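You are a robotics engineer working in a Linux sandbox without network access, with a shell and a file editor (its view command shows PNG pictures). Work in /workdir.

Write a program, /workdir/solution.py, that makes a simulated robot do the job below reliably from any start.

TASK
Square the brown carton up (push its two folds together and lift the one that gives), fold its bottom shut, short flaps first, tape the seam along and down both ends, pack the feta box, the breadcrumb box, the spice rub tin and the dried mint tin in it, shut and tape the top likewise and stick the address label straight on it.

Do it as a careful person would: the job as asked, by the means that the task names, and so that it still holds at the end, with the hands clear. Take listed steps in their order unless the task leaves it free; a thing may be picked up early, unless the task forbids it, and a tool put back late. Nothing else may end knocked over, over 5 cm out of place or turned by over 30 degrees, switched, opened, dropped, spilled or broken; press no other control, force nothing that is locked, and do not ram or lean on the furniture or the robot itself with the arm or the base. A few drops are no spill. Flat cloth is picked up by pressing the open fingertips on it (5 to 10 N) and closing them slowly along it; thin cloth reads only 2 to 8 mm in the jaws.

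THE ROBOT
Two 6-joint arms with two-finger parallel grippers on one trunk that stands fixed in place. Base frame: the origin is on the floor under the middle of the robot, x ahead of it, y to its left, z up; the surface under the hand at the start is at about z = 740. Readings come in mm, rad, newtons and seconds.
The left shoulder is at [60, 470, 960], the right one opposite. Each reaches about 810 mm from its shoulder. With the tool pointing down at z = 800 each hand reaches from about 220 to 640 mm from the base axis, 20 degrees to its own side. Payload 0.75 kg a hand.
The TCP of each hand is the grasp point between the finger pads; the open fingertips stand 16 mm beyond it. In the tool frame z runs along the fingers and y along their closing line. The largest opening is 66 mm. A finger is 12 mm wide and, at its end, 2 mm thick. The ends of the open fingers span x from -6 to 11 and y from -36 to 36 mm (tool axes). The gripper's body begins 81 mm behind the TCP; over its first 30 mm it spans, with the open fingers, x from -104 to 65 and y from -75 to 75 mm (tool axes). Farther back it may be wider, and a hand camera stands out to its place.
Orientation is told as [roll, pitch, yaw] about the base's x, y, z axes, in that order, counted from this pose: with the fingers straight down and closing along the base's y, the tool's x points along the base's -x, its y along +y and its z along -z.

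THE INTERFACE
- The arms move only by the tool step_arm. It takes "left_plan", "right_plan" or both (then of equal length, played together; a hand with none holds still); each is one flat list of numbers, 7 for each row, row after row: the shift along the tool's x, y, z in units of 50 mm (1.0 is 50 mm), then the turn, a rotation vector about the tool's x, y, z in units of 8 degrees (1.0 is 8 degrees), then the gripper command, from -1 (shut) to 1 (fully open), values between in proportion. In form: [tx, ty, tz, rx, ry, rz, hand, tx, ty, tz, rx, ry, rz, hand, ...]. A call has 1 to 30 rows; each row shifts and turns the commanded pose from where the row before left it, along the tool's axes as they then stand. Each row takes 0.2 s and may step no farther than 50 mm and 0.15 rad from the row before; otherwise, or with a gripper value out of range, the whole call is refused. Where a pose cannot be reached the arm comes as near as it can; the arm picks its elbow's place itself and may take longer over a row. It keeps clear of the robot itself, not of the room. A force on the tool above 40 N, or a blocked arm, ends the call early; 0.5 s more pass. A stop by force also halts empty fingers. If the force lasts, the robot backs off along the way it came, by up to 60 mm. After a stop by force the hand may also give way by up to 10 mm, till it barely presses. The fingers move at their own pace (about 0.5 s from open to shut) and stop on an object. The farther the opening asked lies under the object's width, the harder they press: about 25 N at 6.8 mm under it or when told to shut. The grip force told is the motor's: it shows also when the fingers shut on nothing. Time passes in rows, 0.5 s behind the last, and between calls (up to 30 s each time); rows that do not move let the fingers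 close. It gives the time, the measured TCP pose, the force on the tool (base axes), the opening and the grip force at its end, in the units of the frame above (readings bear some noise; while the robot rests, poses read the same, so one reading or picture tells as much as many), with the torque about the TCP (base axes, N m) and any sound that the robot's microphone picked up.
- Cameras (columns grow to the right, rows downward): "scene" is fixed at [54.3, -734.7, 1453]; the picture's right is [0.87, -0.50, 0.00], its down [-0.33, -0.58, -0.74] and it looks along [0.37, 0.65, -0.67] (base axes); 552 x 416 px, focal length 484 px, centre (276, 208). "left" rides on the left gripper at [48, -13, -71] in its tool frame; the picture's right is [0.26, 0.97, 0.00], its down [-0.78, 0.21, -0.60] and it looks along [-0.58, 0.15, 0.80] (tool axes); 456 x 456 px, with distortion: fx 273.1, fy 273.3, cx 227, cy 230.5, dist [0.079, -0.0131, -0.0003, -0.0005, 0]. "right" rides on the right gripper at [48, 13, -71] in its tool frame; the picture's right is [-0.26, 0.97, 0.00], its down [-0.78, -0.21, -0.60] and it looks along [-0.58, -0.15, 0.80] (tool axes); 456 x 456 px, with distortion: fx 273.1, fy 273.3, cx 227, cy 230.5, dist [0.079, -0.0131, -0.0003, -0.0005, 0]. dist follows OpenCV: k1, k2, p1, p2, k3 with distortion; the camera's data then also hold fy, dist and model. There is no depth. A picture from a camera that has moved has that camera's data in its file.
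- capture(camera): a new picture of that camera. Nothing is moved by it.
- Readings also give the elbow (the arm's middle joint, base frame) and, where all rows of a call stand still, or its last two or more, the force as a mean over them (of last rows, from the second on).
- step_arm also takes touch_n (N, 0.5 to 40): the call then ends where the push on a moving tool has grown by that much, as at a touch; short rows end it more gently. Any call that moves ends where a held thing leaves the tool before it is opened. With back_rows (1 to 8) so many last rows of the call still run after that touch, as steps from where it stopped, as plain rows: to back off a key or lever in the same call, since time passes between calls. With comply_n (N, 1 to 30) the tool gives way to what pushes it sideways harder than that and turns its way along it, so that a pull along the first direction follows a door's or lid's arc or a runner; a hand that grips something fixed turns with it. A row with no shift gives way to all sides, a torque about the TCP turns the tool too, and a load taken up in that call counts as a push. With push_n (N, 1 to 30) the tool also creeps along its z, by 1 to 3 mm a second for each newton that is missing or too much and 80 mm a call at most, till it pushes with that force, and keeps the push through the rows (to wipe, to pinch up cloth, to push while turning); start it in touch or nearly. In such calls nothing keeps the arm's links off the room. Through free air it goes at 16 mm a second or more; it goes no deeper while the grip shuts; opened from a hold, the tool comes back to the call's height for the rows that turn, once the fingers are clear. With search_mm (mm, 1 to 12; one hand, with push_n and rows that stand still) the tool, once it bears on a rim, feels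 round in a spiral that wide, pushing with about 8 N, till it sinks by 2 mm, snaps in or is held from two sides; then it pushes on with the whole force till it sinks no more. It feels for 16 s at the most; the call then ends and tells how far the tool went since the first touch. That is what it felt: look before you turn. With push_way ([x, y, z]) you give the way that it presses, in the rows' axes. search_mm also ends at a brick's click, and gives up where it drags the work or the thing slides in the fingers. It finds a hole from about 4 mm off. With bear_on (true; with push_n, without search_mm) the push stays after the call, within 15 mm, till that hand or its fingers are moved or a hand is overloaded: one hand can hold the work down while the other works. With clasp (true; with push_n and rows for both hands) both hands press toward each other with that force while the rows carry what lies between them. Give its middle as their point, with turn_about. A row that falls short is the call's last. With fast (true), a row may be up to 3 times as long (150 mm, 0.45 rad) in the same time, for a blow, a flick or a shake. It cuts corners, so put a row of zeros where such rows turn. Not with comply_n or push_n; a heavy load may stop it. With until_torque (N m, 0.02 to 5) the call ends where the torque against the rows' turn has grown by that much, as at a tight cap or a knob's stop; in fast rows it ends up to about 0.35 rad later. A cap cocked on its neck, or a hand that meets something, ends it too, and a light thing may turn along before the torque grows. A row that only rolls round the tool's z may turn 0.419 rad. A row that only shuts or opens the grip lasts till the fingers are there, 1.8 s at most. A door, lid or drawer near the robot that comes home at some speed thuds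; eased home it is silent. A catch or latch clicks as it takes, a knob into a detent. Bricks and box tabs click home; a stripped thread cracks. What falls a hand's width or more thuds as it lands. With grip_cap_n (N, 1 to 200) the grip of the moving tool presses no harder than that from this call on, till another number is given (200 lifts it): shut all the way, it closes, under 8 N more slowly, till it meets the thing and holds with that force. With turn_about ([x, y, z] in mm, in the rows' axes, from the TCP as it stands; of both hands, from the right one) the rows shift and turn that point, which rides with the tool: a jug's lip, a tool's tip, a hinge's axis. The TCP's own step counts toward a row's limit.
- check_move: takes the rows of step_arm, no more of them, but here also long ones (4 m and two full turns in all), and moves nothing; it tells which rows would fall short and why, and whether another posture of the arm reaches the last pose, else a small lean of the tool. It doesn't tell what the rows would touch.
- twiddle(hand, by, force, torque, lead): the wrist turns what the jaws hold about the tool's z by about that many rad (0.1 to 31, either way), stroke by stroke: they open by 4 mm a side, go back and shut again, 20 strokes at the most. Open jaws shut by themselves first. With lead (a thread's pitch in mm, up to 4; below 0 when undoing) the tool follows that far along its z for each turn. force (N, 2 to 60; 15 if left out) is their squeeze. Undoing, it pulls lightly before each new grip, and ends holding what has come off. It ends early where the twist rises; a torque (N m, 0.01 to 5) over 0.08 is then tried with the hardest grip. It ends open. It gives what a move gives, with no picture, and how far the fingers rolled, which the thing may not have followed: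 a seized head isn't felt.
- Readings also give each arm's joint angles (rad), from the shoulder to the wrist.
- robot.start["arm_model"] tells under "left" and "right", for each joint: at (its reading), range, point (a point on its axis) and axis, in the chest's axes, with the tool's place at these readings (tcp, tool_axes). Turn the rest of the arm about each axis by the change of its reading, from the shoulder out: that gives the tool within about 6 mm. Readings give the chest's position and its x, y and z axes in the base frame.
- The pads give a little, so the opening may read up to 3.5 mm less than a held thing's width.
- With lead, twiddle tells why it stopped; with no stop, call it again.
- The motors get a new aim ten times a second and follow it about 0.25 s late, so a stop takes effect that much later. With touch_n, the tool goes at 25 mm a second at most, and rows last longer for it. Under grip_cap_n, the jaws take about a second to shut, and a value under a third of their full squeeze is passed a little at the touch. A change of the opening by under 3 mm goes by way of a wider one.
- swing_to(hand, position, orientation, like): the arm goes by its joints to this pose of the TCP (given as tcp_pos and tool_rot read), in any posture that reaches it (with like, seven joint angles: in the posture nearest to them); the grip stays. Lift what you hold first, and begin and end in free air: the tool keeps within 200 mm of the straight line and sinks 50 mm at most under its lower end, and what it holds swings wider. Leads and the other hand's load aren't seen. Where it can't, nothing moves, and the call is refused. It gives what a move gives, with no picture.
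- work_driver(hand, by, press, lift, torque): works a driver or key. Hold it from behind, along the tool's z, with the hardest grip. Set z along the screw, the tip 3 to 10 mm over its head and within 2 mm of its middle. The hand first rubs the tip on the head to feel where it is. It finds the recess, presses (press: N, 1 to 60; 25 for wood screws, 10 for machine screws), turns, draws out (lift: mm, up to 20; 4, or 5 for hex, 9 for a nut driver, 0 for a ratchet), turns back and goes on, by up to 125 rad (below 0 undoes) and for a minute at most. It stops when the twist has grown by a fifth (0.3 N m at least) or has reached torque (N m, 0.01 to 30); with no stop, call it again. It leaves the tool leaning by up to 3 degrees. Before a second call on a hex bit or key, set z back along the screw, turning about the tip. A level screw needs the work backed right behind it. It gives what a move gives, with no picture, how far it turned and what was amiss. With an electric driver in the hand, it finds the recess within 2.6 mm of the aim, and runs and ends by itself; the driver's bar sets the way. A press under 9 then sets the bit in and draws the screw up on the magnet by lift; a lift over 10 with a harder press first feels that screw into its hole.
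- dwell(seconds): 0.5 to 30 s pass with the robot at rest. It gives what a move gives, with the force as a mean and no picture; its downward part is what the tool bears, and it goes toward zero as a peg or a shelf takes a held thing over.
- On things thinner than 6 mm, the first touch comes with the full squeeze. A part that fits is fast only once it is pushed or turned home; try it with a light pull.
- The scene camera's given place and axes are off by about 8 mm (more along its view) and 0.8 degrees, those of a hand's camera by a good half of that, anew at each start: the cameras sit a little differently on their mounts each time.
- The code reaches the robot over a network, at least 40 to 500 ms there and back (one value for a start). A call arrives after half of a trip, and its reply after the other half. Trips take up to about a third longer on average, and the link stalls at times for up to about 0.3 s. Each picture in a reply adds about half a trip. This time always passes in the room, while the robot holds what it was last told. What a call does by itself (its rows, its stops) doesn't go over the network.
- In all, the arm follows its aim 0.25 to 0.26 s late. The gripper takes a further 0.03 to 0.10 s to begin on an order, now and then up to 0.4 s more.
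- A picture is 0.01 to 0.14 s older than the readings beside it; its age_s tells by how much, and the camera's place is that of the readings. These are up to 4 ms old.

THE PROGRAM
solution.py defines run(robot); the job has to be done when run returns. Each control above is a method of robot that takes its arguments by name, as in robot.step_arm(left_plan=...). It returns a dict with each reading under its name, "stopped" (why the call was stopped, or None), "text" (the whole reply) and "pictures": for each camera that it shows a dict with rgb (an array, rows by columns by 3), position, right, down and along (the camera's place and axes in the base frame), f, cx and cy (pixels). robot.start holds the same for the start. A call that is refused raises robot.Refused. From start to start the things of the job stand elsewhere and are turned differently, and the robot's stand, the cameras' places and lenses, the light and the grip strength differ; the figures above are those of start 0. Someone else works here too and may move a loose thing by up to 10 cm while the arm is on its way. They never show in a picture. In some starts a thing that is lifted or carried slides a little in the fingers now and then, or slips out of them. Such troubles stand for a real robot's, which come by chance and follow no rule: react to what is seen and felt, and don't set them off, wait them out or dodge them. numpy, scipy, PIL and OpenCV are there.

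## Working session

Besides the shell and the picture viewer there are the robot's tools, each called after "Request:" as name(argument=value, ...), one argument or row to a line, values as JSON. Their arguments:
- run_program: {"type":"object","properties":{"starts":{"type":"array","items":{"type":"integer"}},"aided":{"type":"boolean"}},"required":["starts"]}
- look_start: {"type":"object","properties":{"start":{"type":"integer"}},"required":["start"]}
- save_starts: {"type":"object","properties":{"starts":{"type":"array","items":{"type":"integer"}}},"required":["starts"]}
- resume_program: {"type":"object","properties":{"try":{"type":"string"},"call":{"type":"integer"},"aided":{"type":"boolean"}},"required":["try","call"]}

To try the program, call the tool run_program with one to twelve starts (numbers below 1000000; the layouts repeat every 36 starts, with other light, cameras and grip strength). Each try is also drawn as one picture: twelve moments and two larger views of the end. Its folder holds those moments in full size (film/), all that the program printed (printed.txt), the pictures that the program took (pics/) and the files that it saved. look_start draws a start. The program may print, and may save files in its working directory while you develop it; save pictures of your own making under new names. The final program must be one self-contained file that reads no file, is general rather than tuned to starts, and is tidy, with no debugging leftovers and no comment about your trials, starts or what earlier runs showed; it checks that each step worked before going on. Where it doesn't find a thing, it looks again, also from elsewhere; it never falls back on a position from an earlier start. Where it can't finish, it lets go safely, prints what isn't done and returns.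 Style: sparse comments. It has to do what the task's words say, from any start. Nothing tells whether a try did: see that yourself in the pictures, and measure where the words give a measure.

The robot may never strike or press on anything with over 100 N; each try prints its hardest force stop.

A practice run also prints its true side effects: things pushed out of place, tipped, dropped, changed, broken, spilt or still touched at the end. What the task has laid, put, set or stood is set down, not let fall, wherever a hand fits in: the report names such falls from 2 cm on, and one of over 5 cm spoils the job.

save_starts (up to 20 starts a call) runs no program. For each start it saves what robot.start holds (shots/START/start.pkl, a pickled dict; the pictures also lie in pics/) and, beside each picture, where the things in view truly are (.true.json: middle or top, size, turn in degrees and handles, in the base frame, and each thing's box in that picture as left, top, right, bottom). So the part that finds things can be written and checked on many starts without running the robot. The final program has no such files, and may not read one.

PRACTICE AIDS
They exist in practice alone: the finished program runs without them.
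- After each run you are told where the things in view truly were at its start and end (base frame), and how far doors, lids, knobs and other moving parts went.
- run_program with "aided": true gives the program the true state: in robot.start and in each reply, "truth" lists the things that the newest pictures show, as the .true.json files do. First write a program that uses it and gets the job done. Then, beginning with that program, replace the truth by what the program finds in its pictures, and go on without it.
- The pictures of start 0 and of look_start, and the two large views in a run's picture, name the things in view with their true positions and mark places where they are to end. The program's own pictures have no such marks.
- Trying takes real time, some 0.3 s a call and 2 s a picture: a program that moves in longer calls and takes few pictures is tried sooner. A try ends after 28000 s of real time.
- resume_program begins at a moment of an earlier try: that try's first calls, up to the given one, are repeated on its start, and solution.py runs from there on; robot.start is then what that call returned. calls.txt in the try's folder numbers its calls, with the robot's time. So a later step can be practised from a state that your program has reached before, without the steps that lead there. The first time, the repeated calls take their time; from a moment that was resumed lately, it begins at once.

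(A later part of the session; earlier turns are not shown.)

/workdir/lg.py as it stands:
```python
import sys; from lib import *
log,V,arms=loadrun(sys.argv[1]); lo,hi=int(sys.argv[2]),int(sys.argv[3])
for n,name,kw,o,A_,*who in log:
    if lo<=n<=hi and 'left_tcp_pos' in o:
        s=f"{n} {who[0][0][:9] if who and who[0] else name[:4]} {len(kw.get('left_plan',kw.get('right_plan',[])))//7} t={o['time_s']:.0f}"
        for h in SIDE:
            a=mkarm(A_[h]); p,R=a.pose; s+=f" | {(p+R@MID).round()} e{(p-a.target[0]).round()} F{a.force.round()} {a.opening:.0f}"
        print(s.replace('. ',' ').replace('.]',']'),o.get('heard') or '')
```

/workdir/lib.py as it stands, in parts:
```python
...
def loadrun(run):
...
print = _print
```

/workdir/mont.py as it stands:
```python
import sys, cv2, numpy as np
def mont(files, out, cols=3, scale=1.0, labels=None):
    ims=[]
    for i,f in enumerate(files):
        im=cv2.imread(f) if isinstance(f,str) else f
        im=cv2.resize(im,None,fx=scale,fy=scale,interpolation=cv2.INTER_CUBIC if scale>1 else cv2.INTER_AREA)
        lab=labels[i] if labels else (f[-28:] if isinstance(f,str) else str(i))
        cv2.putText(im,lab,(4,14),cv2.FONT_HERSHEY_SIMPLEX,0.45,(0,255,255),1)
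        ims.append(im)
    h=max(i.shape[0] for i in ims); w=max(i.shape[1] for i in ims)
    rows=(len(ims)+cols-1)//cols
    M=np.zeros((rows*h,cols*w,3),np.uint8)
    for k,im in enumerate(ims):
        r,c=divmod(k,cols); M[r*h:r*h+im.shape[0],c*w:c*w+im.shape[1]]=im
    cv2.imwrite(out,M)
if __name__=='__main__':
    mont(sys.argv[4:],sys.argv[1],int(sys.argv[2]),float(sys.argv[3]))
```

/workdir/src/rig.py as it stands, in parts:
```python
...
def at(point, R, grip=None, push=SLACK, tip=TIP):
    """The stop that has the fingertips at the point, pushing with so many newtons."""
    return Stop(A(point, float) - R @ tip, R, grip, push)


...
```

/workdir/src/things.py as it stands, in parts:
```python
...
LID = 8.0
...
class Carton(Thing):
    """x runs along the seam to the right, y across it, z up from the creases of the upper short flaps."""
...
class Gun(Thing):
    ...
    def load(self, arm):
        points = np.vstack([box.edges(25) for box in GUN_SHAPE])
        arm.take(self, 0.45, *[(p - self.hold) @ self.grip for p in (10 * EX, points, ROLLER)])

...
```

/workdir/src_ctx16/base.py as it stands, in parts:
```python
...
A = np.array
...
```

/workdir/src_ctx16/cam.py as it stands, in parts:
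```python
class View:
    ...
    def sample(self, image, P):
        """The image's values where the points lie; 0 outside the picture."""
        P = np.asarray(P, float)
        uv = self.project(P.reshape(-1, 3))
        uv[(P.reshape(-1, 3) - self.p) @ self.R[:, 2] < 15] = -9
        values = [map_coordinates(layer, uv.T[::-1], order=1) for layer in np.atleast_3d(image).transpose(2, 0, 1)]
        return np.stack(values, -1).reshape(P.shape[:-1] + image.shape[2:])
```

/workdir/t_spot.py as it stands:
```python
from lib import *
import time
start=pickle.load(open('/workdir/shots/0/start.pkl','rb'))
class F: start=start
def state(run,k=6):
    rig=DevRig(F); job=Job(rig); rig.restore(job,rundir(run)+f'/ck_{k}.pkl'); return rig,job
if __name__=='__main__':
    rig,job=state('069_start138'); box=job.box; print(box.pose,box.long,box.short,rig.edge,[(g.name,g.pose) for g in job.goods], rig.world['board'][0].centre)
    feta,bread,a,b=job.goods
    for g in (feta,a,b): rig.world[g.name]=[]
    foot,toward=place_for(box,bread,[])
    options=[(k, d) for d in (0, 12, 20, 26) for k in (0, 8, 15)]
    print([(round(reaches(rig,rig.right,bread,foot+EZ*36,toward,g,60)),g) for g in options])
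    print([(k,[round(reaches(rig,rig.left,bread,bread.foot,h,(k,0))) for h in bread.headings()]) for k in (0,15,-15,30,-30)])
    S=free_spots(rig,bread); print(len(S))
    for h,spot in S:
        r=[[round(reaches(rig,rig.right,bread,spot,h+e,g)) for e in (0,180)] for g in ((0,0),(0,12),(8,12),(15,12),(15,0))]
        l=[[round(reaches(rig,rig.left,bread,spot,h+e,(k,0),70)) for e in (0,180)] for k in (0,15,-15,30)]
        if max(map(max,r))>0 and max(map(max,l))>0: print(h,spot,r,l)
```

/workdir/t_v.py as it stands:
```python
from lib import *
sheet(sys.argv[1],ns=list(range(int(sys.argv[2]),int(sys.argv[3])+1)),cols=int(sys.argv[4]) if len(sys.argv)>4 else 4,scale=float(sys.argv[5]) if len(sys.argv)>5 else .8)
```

```bash
cd /workdir; cat t_p1.py; cat lib.py; python3 lg.py 081_start270 436 452 | cut -c1-220; grep -n "SOUND\|EDGE\|STOP" runs/081_start270/printed.txt | sed -n 1,80p | cut -c1-160
```

```text
from t_spot import *
def show(rig,box,item,packed):
    foot,toward=place_for(box,item,packed)
    options = [(k, 0) for k in (0, 8, 13, 18)] if item.round else [(k, d) for d in (0, 12, 20, 26) for k in (0, 8, 15)]
    print(item.name,'place',foot,toward)
    print(' rated',[(g,round(reaches(rig,rig.right,item,foot,toward,g,60))) for g in options])
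    print(' ease',[(g,round(rig.right.follow(item.way(foot,toward,g,60))[0])) for g in options])
    print(' left',[(k,[round(reaches(rig,rig.left,item,item.foot,h,(k,0))) for h in item.headings()]) for k in (0,15,-15,30,-30)])
    print(' right',[(g,[round(reaches(rig,rig.right,item,item.foot,h,g)) for h in item.headings()]) for g in options[::3]])
    print(' move',next_move(rig,item,foot,toward))
def put(rig,box,item,packed):
    foot,toward=place_for(box,item,packed); item.place((foot[0],foot[1],toward)); item.floor=foot[2]; rig.world[item.name]=item.boxes(); packed.append(item)
if __name__=='__main__':
    rig,job=state('073_start177'); box=job.box; feta,bread,a,b=job.goods; P=[]
    print(box.pose,box.short,box.long,rig.edge)
    for g in (a,b,feta): put(rig,box,g,P)
    show(rig,box,bread,P)
    rig,job=state('073_start183'); box=job.box; feta,bread,a,b=job.goods; P=[]
    print(box.pose,box.short,box.long,rig.edge)
    show(rig,box,feta,P)
    for g in (bread,a,b): put(rig,box,g,P)
    show(rig,box,feta,P)
import os, pickle, sys
for f in 'base cam body rig calib see things square carry fold tape pack label main dev'.split():
    if os.path.exists(f'/workdir/src/{f}.py'): exec(compile(open(f'/workdir/src/{f}.py').read(),f'/workdir/src/{f}.py','exec'))
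from mont import mont
np.set_printoptions(suppress=True, linewidth=170, precision=2)
import glob
def rundir(run): return sorted(glob.glob(f'/workdir/runs/{run}*'))[0]
def mkarm(d):
    a=Arm.__new__(Arm); a.stand=np.zeros(3); a.tip=TIP; a.__dict__.update(d); return a
def loadrun(run):
    L=pickle.load(open(rundir(run)+'/log.pkl','rb')); V=[]; last=L['log'][-1][4]
    arms={h:mkarm(last[h]) for h in SIDE}; files=sorted(glob.glob(rundir(run)+'/pics/*.png'),key=lambda f:int(os.path.basename(f).split('_')[0])); files=[f for f in files if '/000_' not in f][-len(L['views']):]
    for e in L['views']:
        v=View.__new__(View); v.__dict__.update(e['view']); v.n=e['n']; v.rgb=e['view']['rgb'] if 'rgb' in e['view'] else cv2.imread(files[len(V)])[...,::-1].copy(); v.who=e.get('who'); v.cam=e['cam']; v.truth={t['name']:t for t in e['truth'] or []}; v.arms={h:mkarm(e['arms'][h]) for h in SIDE}
        for h in SIDE: v.arms[h].offset=arms[h].offset; v.arms[h].stand=arms[h].stand
        if v.cam!='scene': v.arm=arms[v.cam]; v.p,v.R=v.arm.camera(v.shot)
        V.append(v)
    return L['log'],V,arms
def bgr(v): return cv2.cvtColor(v.rgb,cv2.COLOR_RGB2BGR)
def draw(im,v,P,col=(0,255,0),closed=True,k=1):
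    P=A(P,float); Q=np.vstack([np.linspace(a,b,8) for a,b in zip(P,np.roll(P,-1,0))][:None if closed else -1])
    if (((Q-v.p)@v.R[:,2])<10).any(): return
    cv2.polylines(im,[(((v.project(Q)+.5)*k-.5)*16).astype(np.int32)],False,col,1,cv2.LINE_AA,4)
def outline(t):
    s=A(t['size']); c=A(t['centre'])
    if 'tin' in t['name']: a=np.linspace(0,2*np.pi,24); P=np.column_stack([np.cos(a)*s[0]/2,np.sin(a)*s[0]/2,np.full(24,s[2]/2)])
    else: P=A([[-1,-1,1],[1,-1,1],[1,1,1],[-1,1,1]])*s/2
    return P@rot(EZ,t['yaw']).T+c
def flat_outline(T):
    t=T['brown carton']; return A([[-115,-131,10],[275,-131,10],[275,131,10],[-115,131,10]])@rot(EZ,t['yaw']).T+t['centre']
def upright(im,v): return im if v.cam=='scene' else cv2.rotate(im,cv2.ROTATE_180)
def sheet(run,out='v/a.png',cols=4,scale=.8,ns=None):
    log,V,arms=loadrun(run); V=[v for v in V if ns is None or v.n in ns]
    mont([upright(bgr(v),v) for v in V],out,cols,scale,[f'{v.n} {v.cam}' for v in V])

def zoom(run,point,ns=None,out='v/a.png',cols=4,k=3,w=60,h=45,cam='scene'):
    log,V,arms=loadrun(run); ims=[]; names=[]
    for v in V:
        if v.cam==cam and (ns is None or v.n in ns):
            u=v.project(point).astype(int); im=np.pad(bgr(v),((200,200),(200,200),(0,0)))[u[1]+200-h:u[1]+200+h,u[0]+200-w:u[0]+200+w]
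            ims.append(cv2.resize(im,None,fx=k,fy=k,interpolation=cv2.INTER_CUBIC)); names.append(str(v.n))
    mont(ims,out,cols,1,names)
def true_sleeve(v, last={}):
    T=v.truth; t=T.get('brown carton')
    if t: return A([*(A(t['centre'])+79*heading(t['yaw']))[:2],t['yaw']])
def over(v,lines,pose,col=(0,255,0),im=None):
    im=bgr(v) if im is None else im
    for l in placed_at(A(lines,float),pose): draw(im,v,l,col,False)
    return im
print = _print
436 run_route 23 t=951 | [ 354 -172  848] e[-1  2 -4] F[-1  1 25] 66 | [ 505 -340 1060] e[-2  2 -5] F[-0 -0 -1] 22 
437 aim_gun 1 t=952 | [ 354 -172  847] e[-1  3 -5] F[-1  1 25] 66 | [ 505 -340 1059] e[-2  2 -7] F[-0 -0 -1] 22 
438 aim_gun 1 t=953 | [ 354 -172  847] e[-1  3 -5] F[ 0  1 25] 66 | [ 509 -343 1065] e[ 1 -0 -1] F[ 1  1 -8] 22 
440 aim_gun 2 t=954 | [ 354 -172  847] e[-1  3 -5] F[-2  0 24] 66 | [ 505 -343 1064] e[-1  1 -2] F[-8 -1 -8] 22 
442 start_tap 8 t=957 | [ 354 -172  847] e[-1  3 -5] F[-1  0 24] 66 | [ 502 -341  972] e[-2 -0 -3] F[ 0 -1 -1] 22 
443 start_tap 1 t=958 | [ 354 -172  847] e[-1  3 -5] F[-1  1 25] 66 | [ 503 -340  975] e[-1  1 -1] F[ 9  3 -4] 22 
444 start_tap 7 t=960 | [ 354 -172  847] e[-1  3 -5] F[-1  1 25] 66 | [ 484 -320  973] e[-6  4 -3] F[10 -1 -4] 23 rip
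445 start_tap 6 t=962 | [ 354 -172  847] e[-1  3 -5] F[-1  1 26] 66 | [ 486 -318 1014] e[-4  5  2] F[  4  -2 -10] 23 
446 cross_edg 18 t=967 | [ 354 -172  847] e[-1  3 -5] F[-1  0 25] 66 | [ 460 -292 1033] e[-7  1 -1] F[7 0 8] 22 snap, rip, rip
447 draw_tape 9 t=969 | [ 354 -172  847] e[-1  3 -5] F[-0  1 25] 66 | [ 412 -235 1033] e[-6 -3 -1] F[5 1 8] 22 rip, rip
448 tear_off 20 t=974 | [ 354 -172  847] e[-1  3 -5] F[ 0  1 24] 66 | [ 391 -200 1149] e[-0 -2 -3] F[-2 -3 -6] 22 snap
450 withdraw 11 t=977 | [ 338 -152  942] e[-0  0 -1] F[  3 -10  -3] 66 | [ 391 -200 1150] e[ 0 -2 -2] F[-2 -3 -5] 22 
451 run_route 30 t=984 | [ 336 -151  943] e[-2  1  0] F[ 3 -7 -2] 66 | [ 493 -350 1033] e[-1 -2 -4] F[0 1 1] 22 
452 run_route 30 t=991 | [ 336 -151  946] e[-2  1  2] F[ 2 -6 -3] 66 | [ 450 -691  903] e[ 1 -3 -2] F[-0 -0 -1] 22 
1:446 SOUND ['cross_edge'] snap, rip, rip
2:448 SOUND ['tear_off'] snap
4:490 SOUND ['cross_edge'] snap, rip
5:492 SOUND ['tear_off'] snap
7:538 SOUND ['start_tape'] rip, snap, rip
8:539 SOUND ['start_tape'] snap, rip
9:540 SOUND ['cross_edge'] snap, rip, rip
10:542 SOUND ['tear_off'] snap
12:584 SOUND ['cross_edge'] snap, rip, rip
13:586 SOUND ['tear_off'] snap
```

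```bash
cd /workdir; cat > t_over.py <<'EOF'
from lib import *
import re,sys
def share(box,path,views):
    points = A([[box.at(x, y, z) for y in (-10, 10, -42, 42)] for x, z in path])
    colours = A([view.sample(cv2.blur(view.rgb, (3, 3)).astype(float), points) + 5 for view in views])
    warmth = np.log(colours[..., 0] / colours[..., 2])
    return ((warmth[..., :2].min(-1) - warmth[..., 2:].max(-1)).max(0) > 0.22).mean()
for d in sorted(glob.glob('runs/081_*')+glob.glob('runs/076_*')+glob.glob('runs/075_*')):
    run=d[5:]
    try: log,V,arms=loadrun(run)
    except Exception as e: print(run,e); continue
    turn=[e[0] for e in log if False]
    out=[]
    for l in open(d+'/notes.txt'):
        m=re.match(r'(\d+) see carton (\d) ([\d.]+) \[(.*?)\].*?(\[.*?\]) (\[.*?\])',l)
        if not m: continue
        n=int(m[1]); 
        if not 190<n<330: continue
        pose=[float(x) for x in m[4].split()]
        vs=[v for v in V if v.cam!='scene' and v.n<=n][-int(m[2]):]
        box=Carton(pose,'bottom',90,90)
        out.append(f"{n}:{m[3]}:{m[5][1:3]}:{share(box,[(x,LID) for x in range(-105,106,10)],vs):.2f}")
    print(run,*out)
EOF
python3 t_over.py
```

```text
075_start205 212:0.40:0.:0.00 226:0.39:0.:0.68
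075_start216 223:0.33:90:1.00 246:0.38:0.:0.00 259:0.35:0.:0.68
075_start218 205:0.33:90:1.00 223:0.37:0.:0.00 237:0.37:0.:0.64 306:0.37:0.:0.50
075_start220 201:0.32:90:1.00 224:0.36:-3:0.00 238:0.37:-3:0.68 261:0.37:-3:0.68
075_start222 229:0.34:90:1.00 251:0.37:90:0.00 268:0.29:90:1.00 285:0.37:0.:0.00 299:0.34:0.:0.73
075_start224 209:0.36:90:1.00 231:0.39:0.:0.00 245:0.38:0.:0.68 305:0.37:0.:0.68
075_start226 219:0.33:90:1.00 241:0.37:0.:0.00 255:0.37:0.:0.64 293:0.36:-3:0.73
075_start228 209:0.28:90:1.00 232:0.35:0.:0.00 246:0.32:0.:0.68
075_start229 203:0.31:90:1.00 225:0.38:0.:0.00 239:0.35:-3:0.68 262:0.35:0.:0.68 280:0.34:0.:0.68
075_start233 191:0.33:90:0.36
076_start240 191:0.39:0.:0.00 226:0.37:90:0.00 241:0.31:90:0.00 296:0.35:90:1.00 318:0.39:0.:0.00
076_start243 202:0.32:90:1.00 226:0.38:0.:0.00 240:0.39:0.:0.68
076_start246 220:0.33:90:1.00 242:0.38:0.:0.00 256:0.36:0.:0.68
076_start249 210:0.35:90:1.00 233:0.36:0.:0.00 247:0.35:0.:0.64
076_start251 210:0.36:90:1.00 234:0.36:0.:0.00 248:0.37:0.:0.68
076_start254 220:0.33:90:1.00 238:0.39:0.:0.00 252:0.40:0.:0.68
076_start257 209:0.32:90:1.00 232:0.38:0.:0.00 246:0.37:0.:0.68
076_start260 202:0.36:90:1.00 224:0.37:0.:0.00 237:0.39:0.:0.68
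076_start263 226:0.28:90:1.00 249:0.37:0.:0.00 263:0.38:0.:0.64
076_start266 208:0.34:90:1.00 231:0.34:0.:0.00 245:0.35:0.:0.68
081_start270 203:0.34:90:1.00 225:0.39:0.:0.00 239:0.38:0.:0.68
081_start273 212:0.37:0.:0.00 225:0.36:0.:0.68
081_start277 197:0.30:90:1.00 219:0.37:0.:0.00 232:0.33:0.:0.68
081_start281 211:0.30:90:1.00 229:0.36:0.:0.00 241:0.39:0.:0.68
081_start284 193:0.33:90:1.00 216:0.36:0.:0.00 230:0.36:0.:0.68
081_start287 213:0.32:90:1.00 235:0.36:90:0.00 252:0.36:90:1.00 269:0.33:90:0.00
081_start290 208:0.35:90:1.00 228:0.37:0.:0.00 241:0.39:0.:0.68 286:0.38:0.:0.64
081_start295 196:0.33:90:1.00 219:0.35:0.:0.05 233:0.37:0.:0.68
081_start298 201:0.33:90:0.00 255:0.34:90:1.00 277:0.35:0.:0.00 291:0.36:0.:0.68
081_start301 201:0.30:90:1.00 224:0.36:0.:0.00 237:0.34:0.:0.68
```

```bash
cd /workdir; cat t_snap.py; python3 lg.py 081_start270 484 492 | cut -c1-220; python3 lg.py 081_start270 532 542 | cut -c1-220;  python3 lg.py 081_start270 578 586 | cut -c1-220; python3 lg.py 081_start270 622 632 | cut -c1-220; grep "see carton\|EDGE\|gun" runs/081_start270/notes.txt | sed -n 12,70p; python3 t_v.py 081_start270 436 470
```

```text
import pickle,glob,os,re
import numpy as np
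rows=[]
for d in sorted(glob.glob('runs/0[67]*')):
    if d<'runs/066' or not os.path.exists(d+'/log.pkl'): continue
    L=pickle.load(open(d+'/log.pkl','rb'))['log']
    for i,(n,name,kw,o,arms,who) in enumerate(L):
        if who==['cross_edge'] and L[i-1][5]==['start_tape']:
            h=lambda j:str(L[j][3].get('heard') or '').replace(', ','+')
            side='top' if o['right_tcp_pos'][2]<1075 else 'bot'
            rows.append((side,'snap' in h(i),h(i-2),h(i-1),h(i),d[5:],n))
from collections import Counter
print(Counter((r[0],r[1]) for r in rows))
for k,v in sorted(Counter((r[0],r[2],r[3],r[1]) for r in rows).items()): print(k,v)
for r in rows:
    if r[1]: print(r)
485 aim_gun 2 t=1056 | [ 355 -173  847] e[-1  3 -6] F[-1  2 25] 66 | [ 507 -345 1066] e[-0  1  0] F[-6 -2 -8] 22 
487 start_tap 8 t=1058 | [ 355 -173  847] e[-1  3 -6] F[-1  2 26] 66 | [ 505 -345  973] e[-0 -1 -2] F[0 0 0] 22 
488 start_tap 7 t=1061 | [ 355 -173  847] e[-1  3 -5] F[-1  2 26] 66 | [ 483 -321  969] e[-8  4 -6] F[11 -3 -4] 23 rip
489 start_tap 6 t=1063 | [ 356 -173  847] e[-1  3 -5] F[-1  2 26] 66 | [ 487 -319 1013] e[-4  7  2] F[  4  -2 -10] 23 
490 cross_edg 18 t=1067 | [ 356 -173  847] e[-1  3 -5] F[-1  0 25] 66 | [ 462 -294 1030] e[-6  2 -3] F[ 6 -0  9] 22 snap, rip
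491 draw_tape 9 t=1070 | [ 356 -173  847] e[-1  3 -5] F[-1  1 26] 66 | [ 414 -235 1030] e[-7 -2 -3] F[6 2 7] 22 rip, rip
492 tear_off 20 t=1074 | [ 355 -173  847] e[-1  3 -5] F[-1  1 25] 66 | [ 394 -200 1149] e[ 0 -1 -2] F[ -3  -6 -10] 22 snap
532 aim_gun 1 t=1160 | [ 354 -171  847] e[-1  3 -6] F[-1  3 25] 66 | [ 507 -344 1067] e[-0 -0  2] F[ 6  1 -5] 22 
534 aim_gun 2 t=1161 | [ 354 -171  847] e[-1  3 -6] F[-0  2 25] 66 | [ 508 -343 1068] e[0 0 3] F[-8 -2 -8] 22 
535 aim_gun 1 t=1162 | [ 354 -171  847] e[-1  3 -6] F[-2  2 26] 66 | [ 508 -343 1064] e[ 0  0 -1] F[ 0 -1  0] 22 
537 start_tap 8 t=1165 | [ 354 -171  847] e[-1  3 -6] F[-1  3 26] 66 | [ 506 -341  973] e[ 0 -0 -1] F[ 0  0 -1] 22 
538 start_tap 7 t=1167 | [ 354 -171  847] e[-1  3 -6] F[-0  2 25] 66 | [ 486 -318  969] e[-6  4 -5] F[11 -1 -5] 23 rip, snap, rip
539 start_tap 6 t=1169 | [ 354 -171  847] e[-1  3 -6] F[-1  2 26] 66 | [ 487 -316 1013] e[-5  7  3] F[  4  -3 -10] 23 snap, rip
540 cross_edg 18 t=1173 | [ 354 -172  848] e[-1  3 -5] F[-0  1 25] 66 | [ 464 -291 1034] e[-5  1  1] F[ 7  0 11] 22 snap, rip, rip
541 draw_tape 9 t=1176 | [ 354 -172  848] e[-1  3 -5] F[ 0  1 26] 66 | [ 416 -233 1034] e[-5 -2  2] F[ 7  2 11] 22 rip, rip
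542 tear_off 20 t=1181 | [ 354 -172  848] e[-1  3 -5] F[-1  2 26] 66 | [ 393 -198 1147] e[-1 -2 -3] F[-3 -5 -9] 22 snap
579 aim_gun 2 t=1263 | [ 354 -172  848] e[-1  3 -5] F[-1  0 25] 66 | [ 507 -343 1064] e[-0 -0 -1] F[-8 -2 -7] 22 
581 start_tap 8 t=1266 | [ 354 -172  848] e[-1  3 -5] F[-0  1 26] 66 | [ 505 -341  973] e[ 0  0 -2] F[ 1 -1 -0] 22 
582 start_tap 7 t=1268 | [ 354 -172  848] e[-1  3 -5] F[-2  0 25] 66 | [ 487 -319  970] e[-5  4 -5] F[10 -2 -4] 23 rip
583 start_tap 6 t=1270 | [ 354 -172  848] e[-1  3 -5] F[-2  2 26] 66 | [ 488 -316 1013] e[-3  7  3] F[  3  -4 -10] 23 
584 cross_edg 18 t=1274 | [ 354 -172  848] e[-1  3 -5] F[-1  1 25] 66 | [ 463 -292 1034] e[-6  1  1] F[ 7  1 10] 22 snap, rip, rip
585 draw_tape 9 t=1277 | [ 354 -172  848] e[-1  3 -5] F[-1  1 25] 66 | [ 417 -233 1035] e[-4 -1  2] F[ 6  2 10] 22 rip, rip
586 tear_off 20 t=1282 | [ 354 -172  848] e[-1  3 -5] F[-0  1 26] 66 | [ 394 -198 1149] e[ 0 -1 -2] F[-3 -6 -8] 22 snap
622 run_route 23 t=1363 | [ 354 -173  848] e[-2  2 -5] F[-0  2 25] 66 | [ 507 -343 1062] e[ 0  1 -4] F[-0 -0 -0] 22 
623 aim_gun 1 t=1364 | [ 354 -173  848] e[-2  2 -5] F[-1  1 27] 66 | [ 507 -343 1061] e[ 0  0 -5] F[ 0  0 -0] 22 
624 aim_gun 1 t=1364 | [ 354 -173  848] e[-2  2 -5] F[-1  1 26] 66 | [ 507 -344 1062] e[ 1 -0 -4] F[ 9  1 -2] 22 
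625 aim_gun 1 t=1366 | [ 354 -173  848] e[-2  2 -5] F[-1  2 25] 66 | [ 506 -344 1067] e[-1 -0  2] F[10  2 -2] 22 
627 aim_gun 2 t=1367 | [ 354 -173  848] e[-2  2 -5] F[-1  1 25] 66 | [ 506 -344 1067] e[-0  0  1] F[-8 -2 -8] 22 
629 start_tap 8 t=1370 | [ 354 -173  848] e[-2  2 -5] F[-1  2 25] 66 | [ 503 -341  973] e[-0  1 -2] F[ 0 -0 -0] 22 
630 start_tap 7 t=1372 | [ 354 -173  848] e[-2  2 -5] F[-1  2 27] 66 | [ 484 -320  972] e[-6  5 -3] F[12 -2 -4] 23 rip
631 start_tap 6 t=1374 | [ 354 -173  848] e[-2  2 -5] F[-1  1 25] 66 | [ 486 -318 1013] e[-3  6  2] F[  3  -1 -10] 23 
632 cross_edg 18 t=1379 | [ 354 -172  846] e[-2  2 -6] F[-0  0 24] 66 | [ 461 -293 1034] e[-6  1  0] F[ 7 -1  9] 22 rip, rip
154 see tape gun 1 0.90 [ 428. -731.   -5.] mv=2 err=1,-0,0.6
198 see tape gun 1 0.93 [ 435. -733.   -6.] mv=7 err=1,-0,0.4
203 see carton 2 0.34 [ 388. -218.  -48.] mv=0 err=-2,2,0.8 [90.0, 90.0] [90.0, 90.0] 90 90 90 91
225 see carton 2 0.39 [ 392. -217.  -52.] mv=0 err=-3,-0,1.0 [0.0, 0.0] [0.0, -3.0] 0 0 0 0
239 see carton 2 0.38 [ 387. -218.  -53.] mv=1 err=-2,1,0.6 [0.0, 0.0] [-51.0, -54.0] -52 -54 0 0
370 see carton 2 0.39 [ 387. -218.  -52.] mv=0 err=-2,1,0.7 [0.0, 0.0] [-51.0, -54.0] -52 -54 0 0
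403 see carton 2 0.31 [ 387. -218.  -52.] mv=0 err=-2,2,0.8 [90.0, 90.0] [-51.0, -54.0] -52 -54 87 86
418 see carton 2 0.31 [ 389. -218.  -52.] mv=2 err=-0,1,0.8 [90.0, 90.0] [51.0, 51.0] 52 51 88 88
424 see tape gun 1 0.93 [ 436. -733.   -6.] mv=1 err=2,-0,0.2
429 see tape gun 1 0.90 [ 435. -734.   -6.] mv=1 err=1,-1,0.2
459 see tape gun 1 0.93 [ 433. -732.   -5.] mv=4 err=2,1,0.4
464 see carton 2 0.32 [ 390. -220.  -53.] mv=0 err=1,-1,0.2 [90.0, 90.0] [90.0, 90.0] 90 90 90 90
469 see tape gun 1 0.93 [ 434. -733.   -5.] mv=1 err=3,0,0.4
474 see tape gun 1 0.90 [ 434. -733.   -5.] mv=1 err=3,0,0.2
504 see tape gun 1 0.91 [ 428. -731.   -5.] mv=2 err=0,1,0.0
509 see carton 2 0.31 [ 389. -218.  -52.] mv=0 err=-0,1,0.6 [90.0, 90.0] [90.0, 90.0] 90 90 90 90
516 see tape gun 1 0.94 [ 431. -731.   -5.] mv=3 err=3,1,0.0
521 see tape gun 1 0.90 [ 429. -731.   -5.] mv=1 err=1,1,0.0
553 see tape gun 1 0.92 [ 436. -731.   -5.] mv=6 err=1,0,0.2
558 see carton 2 0.31 [ 389. -218.  -52.] mv=0 err=-0,1,0.6 [90.0, 90.0] [90.0, 90.0] 90 90 90 90
563 see tape gun 1 0.93 [ 437. -730.   -4.] mv=2 err=2,1,0.6
567 see tape gun 1 0.87 [ 434. -731.   -4.] mv=2 err=-0,0,0.6
600 see tape gun 1 0.94 [ 436. -731.   -5.] mv=6 err=2,0,0.0
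605 see carton 2 0.31 [ 389. -218.  -52.] mv=0 err=-0,0,0.6 [90.0, 90.0] [90.0, 90.0] 90 90 90 90
610 see tape gun 1 0.93 [ 435. -731.   -5.] mv=0 err=1,0,0.0
614 see tape gun 1 0.88 [ 434. -731.   -5.] mv=2 err=0,0,-0.2
659 see tape gun 1 0.92 [ 418. -640.   -5.] mv=7 err=0,-0,0.1
664 see carton 2 0.31 [ 388. -218.  -52.] mv=0 err=-2,2,0.4 [90.0, 90.0] [90.0, 90.0] 90 90 90 90
682 see carton 1 0.33 [ 390. -219.  -53.] mv=3 err=0,-0,0.2 [90.0, 90.0] [90.0, 90.0] 90 90 90 90
705 see carton 2 0.29 [ 394. -224.  -53.] mv=0 err=-1,0,0.8 [90.0, 90.0] [90.0, 90.0] 90 90 90 90
```

View /workdir/v/a.png

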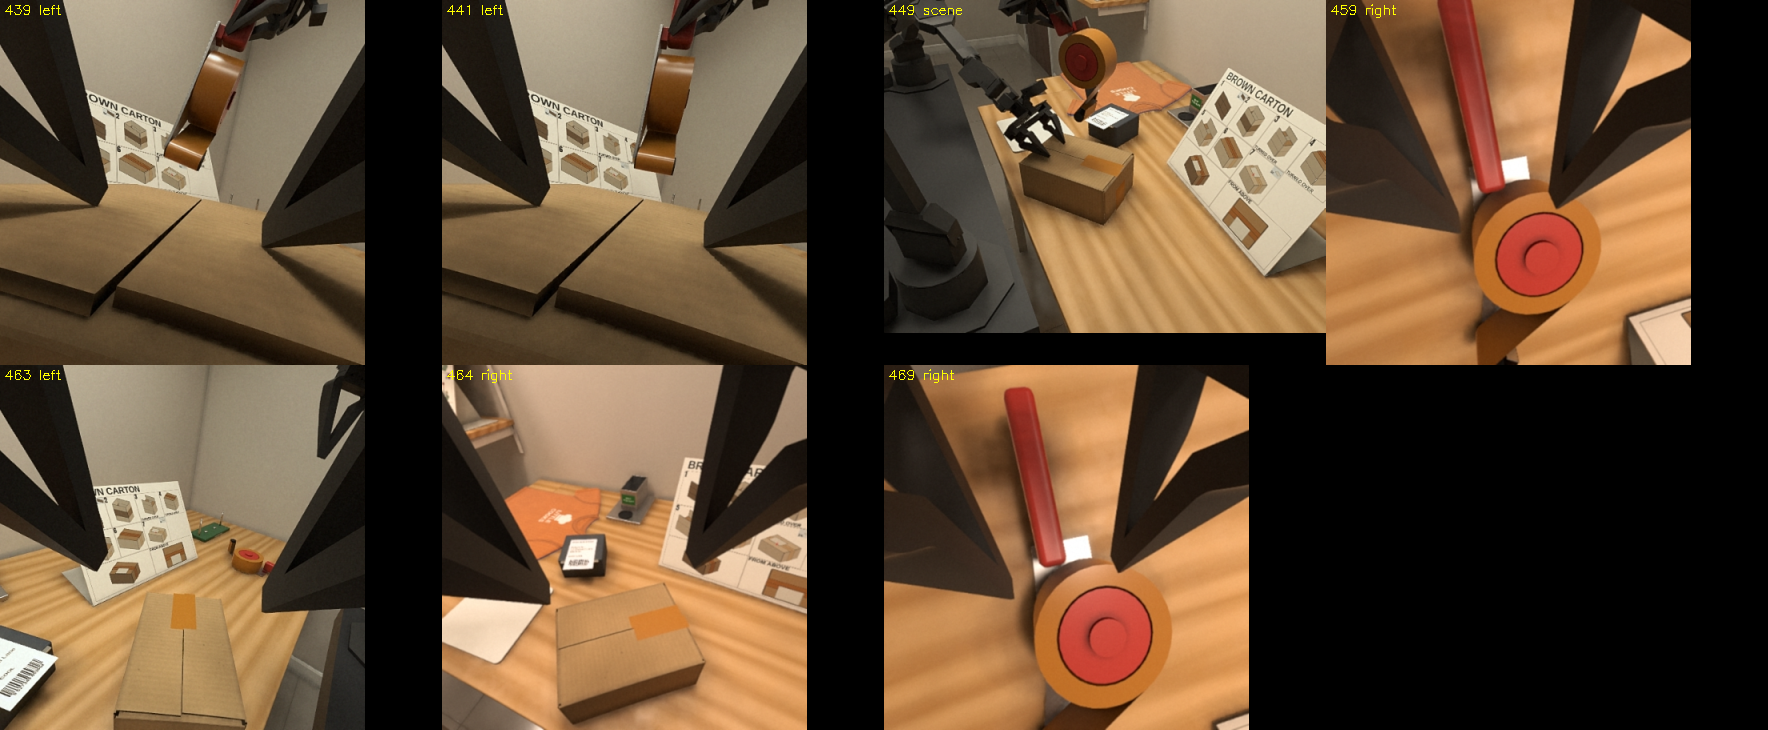

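```bash
cd /workdir; cat lg.py | head -30; cat > t_snap2.py <<'EOF'
import pickle,glob,os,re
import numpy as np
rows=[]
e=np.array([np.cos(np.radians(-52)),np.sin(np.radians(-52)),0])
for d in sorted(glob.glob('runs/0[678]*')):
    if d<'runs/066' or not os.path.exists(d+'/log.pkl') or 'runs/077'<d<'runs/081': continue
    L=pickle.load(open(d+'/log.pkl','rb'))['log']
    for i,(n,name,kw,o,arms,who) in enumerate(L):
        if who==['cross_edge'] and L[i-1][5]==['start_tape']:
            h=lambda j:str(L[j][3].get('heard') or '').replace(', ','+')
            side='top' if o['right_tcp_pos'][2]<1075 else 'bot'
            def miss(j):
                a=L[j][4]['right']; m=np.array(L[j][3]['right_tcp_pos'])-a['target'][0]
                return m@e,m[2]
            rows.append((side,round(miss(i-1)[0],1),'SNAP' if 'snap' in h(i) else '    ',np.round([*miss(i-2),*miss(i-1),*miss(i)],0).tolist(),h(i-2),h(i-1),h(i),d[5:],n))
for r in sorted(rows):
    if r[0]=='top' or r[2]=='SNAP': print(*r)
print(np.percentile([r[1] for r in rows if r[0]=='bot'],[0,10,50,90,100]))
EOF
python3 t_snap2.py
```

```text
import sys; from lib import *
log,V,arms=loadrun(sys.argv[1]); lo,hi=int(sys.argv[2]),int(sys.argv[3])
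for n,name,kw,o,A_,*who in log:
    if lo<=n<=hi and 'left_tcp_pos' in o:
        s=f"{n} {who[0][0][:9] if who and who[0] else name[:4]} {len(kw.get('left_plan',kw.get('right_plan',[])))//7} t={o['time_s']:.0f}"
        for h in SIDE:
            a=mkarm(A_[h]); p,R=a.pose; s+=f" | {(p+R@MID).round()} e{(p-a.target[0]).round()} F{a.force.round()} {a.opening:.0f}"
        print(s.replace('. ',' ').replace('.]',']'),o.get('heard') or '')Traceback (most recent call last):
  File "/workdir/t_snap2.py", line 15, in <module>
    rows.append((side,round(miss(i-1)[0],1),'SNAP' if 'snap' in h(i) else '    ',np.round([*miss(i-2),*miss(i-1),*miss(i)],0).tolist(),h(i-2),h(i-1),h(i),d[5:],n))
                            ~~~~^^^^^
  File "/workdir/t_snap2.py", line 13, in miss
    a=L[j][4]['right']; m=np.array(L[j][3]['right_tcp_pos'])-a['target'][0]
                                                             ~^^^^^^^^^^
KeyError: 'target'
```

```bash
cd /workdir; cat src/rig.py
```

```text
class Failed(Exception):
    pass


class NoRoom(Failed):
    pass


class Refused(Failed):
    pass


class Stopped(Failed):
    """A move ended early: by force, by a blocked arm, or because the load left the hand."""


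# Degrees a joint trails its aim: per N m of weight, for friction, for friction per N m, and per N m of push.
SAG = A([0, 0.193, 0.064, 0.575, 0.047, 0])
DRAG = A([0.15, 0.49, 0.108, 0.066, 0.197, 0.18])
DRAG_LOAD = A([0, 0.082, 0.077, 0.267, 0.2, 0])
YIELD = A([0.36, 0.25, 0.22, 0.58, 0.6, 0])
ROW_TURN = math.radians(8)
SLACK = np.zeros(3)
PARKED = np.radians([15, -8, 92, 0, 96, 15])
DECK = span((-300, 176), (-600, 600), (0, 831))
Load = collections.namedtuple('Load', 'thing mass centre')
Stop = collections.namedtuple('Stop', 'p R grip push', defaults=(None, SLACK))


def at(point, R, grip=None, push=SLACK, tip=TIP):
    """The stop that has the fingertips at the point, pushing with so many newtons."""
    return Stop(A(point, float) - R @ tip, R, grip, push)


def interpolate(last, groups, speed, turn):
    """Even steps through groups of stops that are reached together."""
    for group in groups:
        group = [b if b.grip is not None else b._replace(grip=a.grip) for a, b in zip(last, (Stop(*g) for g in group))]
        steps = [(b.p - a.p, rotvec(a.R.T @ b.R), b.push - a.push) for a, b in zip(last, group)]
        need = max(max(np.linalg.norm(d) / speed, math.degrees(np.linalg.norm(v)) / turn, np.linalg.norm(f) / 5) for d, v, f in steps)
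        n = max(1, math.ceil(need - 1e-3))
        for t in np.arange(1, n + 1) / n:
            yield [Stop(a.p + d * t, a.R @ from_rotvec(v * t), b.grip, a.push + f * t) for a, b, (d, v, f) in zip(last, group, steps)]
        last = group


def told_pose(reply, hand):
    return A(reply[hand + '_tcp_pos'], float), Rot.from_euler('xyz', reply[hand + '_tool_rot']).as_matrix() @ DOWN


class Arm:
    """Joint angles here are true ones: the readings plus the calibrated offsets."""

    def __init__(self, hand, reply):
        self.hand = hand
        self.offset, self.mount, self.stand = np.zeros(6), np.zeros(6), np.zeros(3)
        self.way, self.trim = np.zeros(6), np.zeros(6)
        self.grip, self.push = 1.0, SLACK
        self.unload()
        self.read(reply)
        self.halt(reply)

    def halt(self, reply):
        self.aim, self.goal, self.push, self.synced = told_pose(reply, self.hand), self.q, SLACK, False

    def take(self, thing, mass, centre, points, tip=TIP):
        """Notes what the hand holds, in the tool's axes; tip is the point that it pushes with."""
        self.load, self.held, self.tip = Load(thing, mass, centre), points, tip

    def unload(self):
        self.load, self.held, self.tip = None, np.zeros((0, 3)), TIP

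    @property
    def lost(self):
        return bool(self.load and self.load.mass and self.opening < 12)

    def read(self, reply):
        self.reading = np.delete(A(reply[self.hand + '_joint angles'], float), 2)
        self.force = A(reply[self.hand + '_contact_force'], float)
        self.opening = reply[self.hand + '_opening']

    @property
    def q(self):
        return self.reading + self.offset

    def place(self, q):
        p, R = chain(self.hand, q)[:2]
        return p + self.stand, R

    @property
    def pose(self):
        return self.place(self.q)

    @property
    def target(self):
        return self.place(self.goal)

    @property
    def miss(self):
        return self.pose[0] - self.target[0]

    def solve(self, p, R, near=None):
        near = self.goal if near is None else near
        qs = [q for q in postures(self.hand, p - self.stand, R) if slack(q - self.offset) > 0]
        return min(qs, key=lambda q: np.abs(q - near).sum()) if qs else None

    def lead(self, q):
        p, R, P, axes = chain(self.hand, q)
        masses = [((P[1] + P[2]) / 2, 0.8, 2), ((P[2] + P[3]) / 2, 0.9, 3), (P[3] + R[:, 2] * 80, 0.9, 6)]
        if self.load:
            masses.append((p + R @ self.load.centre, self.load.mass, 6))
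        g = np.zeros(6)
        for c, m, n in masses:
            r = c - P[:n]
            g[:n] += 0.00981 * m * (r[:, 1] * axes[:n, 0] - r[:, 0] * axes[:n, 1])
        push = np.cross(axes, p + R @ self.tip - P) @ self.push / 1000
        return np.radians(SAG * g + YIELD * push + self.way * (DRAG + DRAG_LOAD * np.abs(g)))

    def row(self, q, grip, push):
        step = q - self.goal
        self.way = np.clip(self.way + step / 0.001, -1, 1)
        self.trim *= np.exp(-np.abs(step).max() / 0.5)
        self.goal, self.grip, self.push = q, grip, push
        p, R = chain(self.hand, q - self.offset + self.lead(q) + self.trim)[:2]
        p0, R0 = self.aim
        shift, turn = R0.T @ (p - p0), rotvec(R0.T @ R)
        k = min(1.0, 49.0 / (np.linalg.norm(shift) + 1e-9), 0.147 / (np.linalg.norm(turn) + 1e-9))
        self.aim = p0 + R0 @ shift * k, R0 @ from_rotvec(turn * k)
        return [*(shift * k / 50), *(turn * k / ROW_TURN), grip]

    def wait(self, rows=1):
        return [(self.goal, self.grip, self.push)] * rows

    def here(self):
        return Stop(*self.target, self.grip, self.push)

    def line(self, stops, speed=25.0, turn=6.0):
        """Rows (joints, grip, push) through the stops, at mm and degrees a row."""
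        return self.rows([stop for stop, in interpolate([self.here()], [[s] for s in stops], speed, turn)])

    def rows(self, stops):
        q, rows = self.goal, []
        for stop in stops:
            q, last = self.solve(stop.p, stop.R, q), q
            if q is None or np.abs(q - last).max() > 0.7:
                raise Failed(f'the {self.hand} arm cannot reach {np.round(stop.p)}')
            rows.append((q, stop.grip, stop.push))
        return rows

    def ease(self, q):
        """Degrees to spare before a joint's stop, a stretched elbow or a straight wrist."""
        return math.degrees(min(slack(q - self.offset), q[2] - 0.4, abs(q[4]) - 0.08))

    def follow(self, stops):
        """An easy way through the stops, if it can be in the present posture; as its ease and its joint sets."""
        first = Stop(*stops[0])
        path = [first] + [s for s, in interpolate([first], [[s] for s in stops[1:]], 35, 12)]
        best = -99.0, None
        for q in sorted(postures(self.hand, first.p - self.stand, first.R), key=lambda q: np.abs(q - self.goal).sum()):
            qs = [q]
            for stop in path:
                q = self.solve(stop.p, stop.R, q)
                if q is None or np.abs(q - qs[-1]).max() > 0.9:
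                    break
                qs.append(q)
            else:
                ease = min(map(self.ease, qs[1:]))
                if best[0] < min(ease, 10.5):
                    best = ease, [(q, stop.grip) for q, stop in zip(qs[1:], path)]
        return best

    def swing(self, stations, speed=36.0, grip=None):
        """Rows that go by the joints through the given postures."""
        q, rows = self.goal, []
        for q1 in stations:
            poses = [chain(self.hand, q + (q1 - q) * t)[:2] for t in np.linspace(0, 1, 7)]
            need = max(max(np.linalg.norm(a[0] - b[0]) / speed, np.linalg.norm(rotvec(a[1].T @ b[1])) / (speed / 290))
                       for a, b in zip(poses, poses[1:]))
            n = max(1, math.ceil(max(6 * need, np.abs(q1 - q).max() / 0.16)))
            rows += [(q + (q1 - q) * t, self.grip if grip is None else grip, SLACK) for t in np.arange(1, n + 1) / n]
            q = q1
        return rows

    def camera(self, shot):
        """True place and axes of the hand camera for a shot (joint readings, told place, told axes)."""
        reading, place, axes = shot
        p0, R0 = chain(self.hand, reading)[:2]
        p, R = self.place(reading + self.offset)
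        return p + R @ (R0.T @ (place - p0) + self.mount[:3]), R @ from_rotvec(self.mount[3:]) @ R0.T @ axes


class Rig:
    def __init__(self, robot):
        self.robot = robot
        self.left, self.right = Arm('left', robot.start), Arm('right', robot.start)
        self.arms = {'left': self.left, 'right': self.right}
        self.reply = robot.start
        self.world, self.edge, self.heard, self.misleading = {}, None, [], []

    def call(self, name, **args):
        try:
            reply = getattr(self.robot, name)(**args)
        except self.robot.Refused as why:
            self.halt()
            raise Refused(f'the robot refused: {why}') from None
        self.heard += str(reply.get('heard', '')).replace(',', ' ').split()
        if 'left_tcp_pos' in reply:
            self.reply = reply
            for arm in self.arms.values():
                arm.read(reply)
        stopped = reply.get('stopped') or next((f'{key}: {reply[key]}' for key in reply if 'out of reach' in key), None)
        if stopped:
            self.halt()
            raise Stopped(stopped)
        return reply

    def halt(self):
        for arm in self.arms.values():
            arm.halt(self.reply)

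    def play(self, plans, rest=0):
        """Runs {arm: rows} together."""
        n = max(len(rows) for rows in plans.values()) + rest
        for start in range(0, n, 30):
            args = {}
            for arm, rows in plans.items():
                part = [rows[min(i, len(rows) - 1)] for i in range(start, min(start + 30, n))]
                args[arm.hand + '_plan'] = [float(x) for row in part for x in arm.row(*row)]
            self.call('step_arm', **args)
            if any(arm.lost for arm in plans):
                raise Stopped('the load has left the hand')

    def swing_to(self, arm, q):
        """A move through free air that also fixes where the robot's aim lies."""
        arm.way, arm.trim, arm.goal, arm.push, arm.synced = np.sign(q - arm.goal), np.zeros(6), q, SLACK, True
        told = q - arm.offset + arm.lead(q)
        arm.aim = p, R = chain(arm.hand, told)[:2]
        self.call('swing_to', hand=arm.hand, position=p.tolist(), like=np.insert(told, 2, 0).tolist(),
                  orientation=Rot.from_matrix(R @ DOWN).as_euler('xyz').tolist())

    def go(self, arm, *points, speed=25.0, turn=6.0, rest=0):
        self.play({arm: arm.line(points, speed, turn)}, rest)

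    def both(self, pairs, speed=25.0, turn=6.0, rest=0):
        """Takes the hands together through pairs of stops (left, right)."""
        left, right = zip(*interpolate([self.left.here(), self.right.here()], pairs, speed, turn))
        self.play({self.left: self.left.rows(left), self.right: self.right.rows(right)}, rest)

    def other(self, arm):
        return self.right if arm is self.left else self.left

    def obstacles(self, *but):
        return [box for name, parts in self.world.items() if name not in but for box in parts]

    def rooms(self, arm, way, but):
        """The clearances along a way of (joints, grip) from the table, the things and the robot itself."""
        other, boxes = self.other(arm), self.obstacles(*but)
        if 'arm' not in but:
            boxes += arm_shape(other, other.goal, other.grip)[0]
        for q, grip, *_ in way:
            points = arm_shape(arm, q, arm.grip if grip is None else grip)[1]
            room = min(clearance(points, boxes), 1e3 if 'table' in but else points[:, 2].min() - TABLE)
            if clearance(points, [DECK]) < 45:
                room = min(room, clearance(arm_shape(arm, q - arm.offset, 1.0)[1], [DECK]))
            yield room

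    def room(self, arm, way, but=()):
        return min(self.rooms(arm, way, but))

    def rate(self, arm, stops, but, floor=-99.0):
        """The lesser of ease and room along the stops, and the posture to begin in."""
        ease, way = arm.follow(stops)
        return (min(ease, self.room(arm, way, but)), way[0][0]) if way and ease > floor else (-99.0, None)

    def choose(self, arm, options, but=('carton', 'table', 'arm'), enough=12.0):
        """The first of the {option: stops} with ease and room to spare, else the best; and its first posture."""
        best = -99.0, None, None
        for option, stops in options.items():
            score, q = self.rate(arm, stops, but, best[0])
            if score > best[0]:
                best = score, option, q
            if best[0] >= enough:
                break
        if best[0] < -6:
            raise NoRoom(f'the {arm.hand} arm finds no room to work')
        return best[1:]

    def routes(self, arm, q):
        """Lists of postures that lead to q, the plainest first."""
        def raised(q, by):
            p, R = arm.place(q)
            inward = unit((shoulder(arm.hand) - p) * [1, 1, 0])
            ups = (arm.solve(p + EZ * by + inward * k, R, q) for k in (0, 40, 90))
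            return [up for up in ups if by and up is not None and np.abs(up - q).max() < 1.2][:1]

        for a, b, parked in ((0, 0, 0), (0, 90, 0), (90, 0, 0), (90, 90, 0), (180, 180, 0), (0, 0, 1), (120, 120, 1)):
            yield raised(arm.goal, a) + [PARKED] * parked + raised(q, b) + [q]
        dice = np.random.default_rng(0)
        for k in range(70):
            via = arm.goal + (q - arm.goal) * dice.random(6) + dice.normal([0, -0.35, 0, 0, 0, 0], [0.1, 0.2, 0.25, 0.2, 0.3, 0.2])
            yield raised(arm.goal, 60 * (k % 3)) + [np.clip(via, Q_LO + 0.15, Q_HI - 0.15)] + raised(q, 70 * (k % 2)) + [q]

    def travel(self, arm, q, grip=None, speed=36.0, but=(), rest=0):
        """Goes to a posture by the joints, over whatever is in the way."""
        grip = arm.grip if grip is None else grip
        if np.abs(q - arm.goal).max() < 1e-4 and grip == arm.grip:
            return
        for skip in (0, 3):
            with contextlib.suppress(Refused):
                return self.run_route(arm, self.free_route(arm, q, grip, speed, but, skip), rest)
        self.run_route(arm, self.free_route(arm, q, grip, speed, but, 5), rest)

    def free_route(self, arm, q, grip, speed, but, skip):
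        """The rows of the first route that keeps clear, after so many plain ones."""
        first, last = self.rooms(arm, [(arm.goal, grip), (q, grip)], but)
        least, best = 21.0, None
        for route in itertools.islice(self.routes(arm, q), skip, None):
            rows, lack = arm.swing(route, speed, grip), 0.0
            for i, room in enumerate(self.rooms(arm, rows, but)):
                lack = max(lack, min(25, first + speed / 6 * i, last + speed / 6 * (len(rows) - 1 - i)) - 3 - room)
                if lack >= least:
                    break
            else:
                least, best = lack, rows
            if least <= 0:
                break
        if not best:
            raise NoRoom(f'the {arm.hand} arm finds no free way')
        return best

    def run_route(self, arm, route, rest):
        """swing_to bridges the parts in which the wrist is straight."""
        q, grip, _ = route[-1]
        bent = [abs(row[0][4] - arm.offset[4]) > 0.14 for row in route]
        for by_rows, part in itertools.groupby(zip(route, bent, [True] + bent), lambda entry: entry[1] and entry[2]):
            rows, arm.grip = [entry[0] for entry in part], grip
            if by_rows:
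                self.play({arm: rows}, rest)
            else:
                self.swing_to(arm, rows[-1][0])
        if not arm.synced or np.abs(arm.q - q).max() > 0.3 or np.linalg.norm(arm.miss) > 20:
            self.swing_to(arm, q)

    def settle(self, *arms, tolerance=1.2):
        """Trims the aim until the free hands stand where they should."""
        for _ in range(3):
            off = [a for a in arms if np.linalg.norm(a.miss) > tolerance]
            if not off:
                return
            for arm in off:
                miss = arm.goal - arm.q
                back = (miss * arm.way < 0) & (np.abs(miss) > 0.0015)
                arm.trim += np.where(back, 0.3, 1.0) * miss
                arm.way = np.where(back, np.sign(miss), arm.way)
            self.play({arm: arm.wait() for arm in off})

    def fingers(self, arm, opening, rest=1):
        self.play({arm: [(arm.goal, grip_for(opening), arm.push)]}, rest)

    def look(self, arm):
        view = View(self.call('capture', camera=arm.hand)['pictures'][arm.hand])
        view.arm, view.shot = arm, (arm.reading, view.p, view.R)
        view.p, view.R = arm.camera(view.shot)
        return view


def grip_for(opening):
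    return float(np.clip(opening / 33.0 - 1, -1, 1))


def camera_frame(hand):
    s = SIDE[hand]
    right = unit([-0.26 * s, 0.97, 0])
    along = A([-0.58, -0.15 * s, 0.80])
    along = unit(along - right * (along @ right))
    return A([48.0, 13.0 * s, -71.0]), np.column_stack([right, np.cross(along, right), along])


def withdraw(rig, arm, shift):
    p, R = arm.target
    rig.go(arm, Stop(p + unit(shift) * 10, R), Stop(p + shift, R), speed=15)


def back_off(rig):
    """Takes the empty hands away from whatever they are near."""
    for arm in rig.arms.values():
        if arm.lost:
            thing = arm.load.thing
            thing.place([*(thing.centre + arm.pose[0])[:2] / 2, thing.turn])
            arm.unload()
            arm.grip = 1.0
        for back, up in ((35, 70), (15, 45), (30, 10)):
            if arm.load is None and rig.room(arm, [(arm.q, arm.grip)], ['arm']) < 30:
                with contextlib.suppress(Failed):
                    withdraw(rig, arm, EZ * up - arm.target[1][:, 2] * back)
                    break


@contextlib.contextmanager
def recovering(rig):
    try:
        yield
    except Failed as trouble:
        print(f'Trouble: {trouble}')
        back_off(rig)
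```

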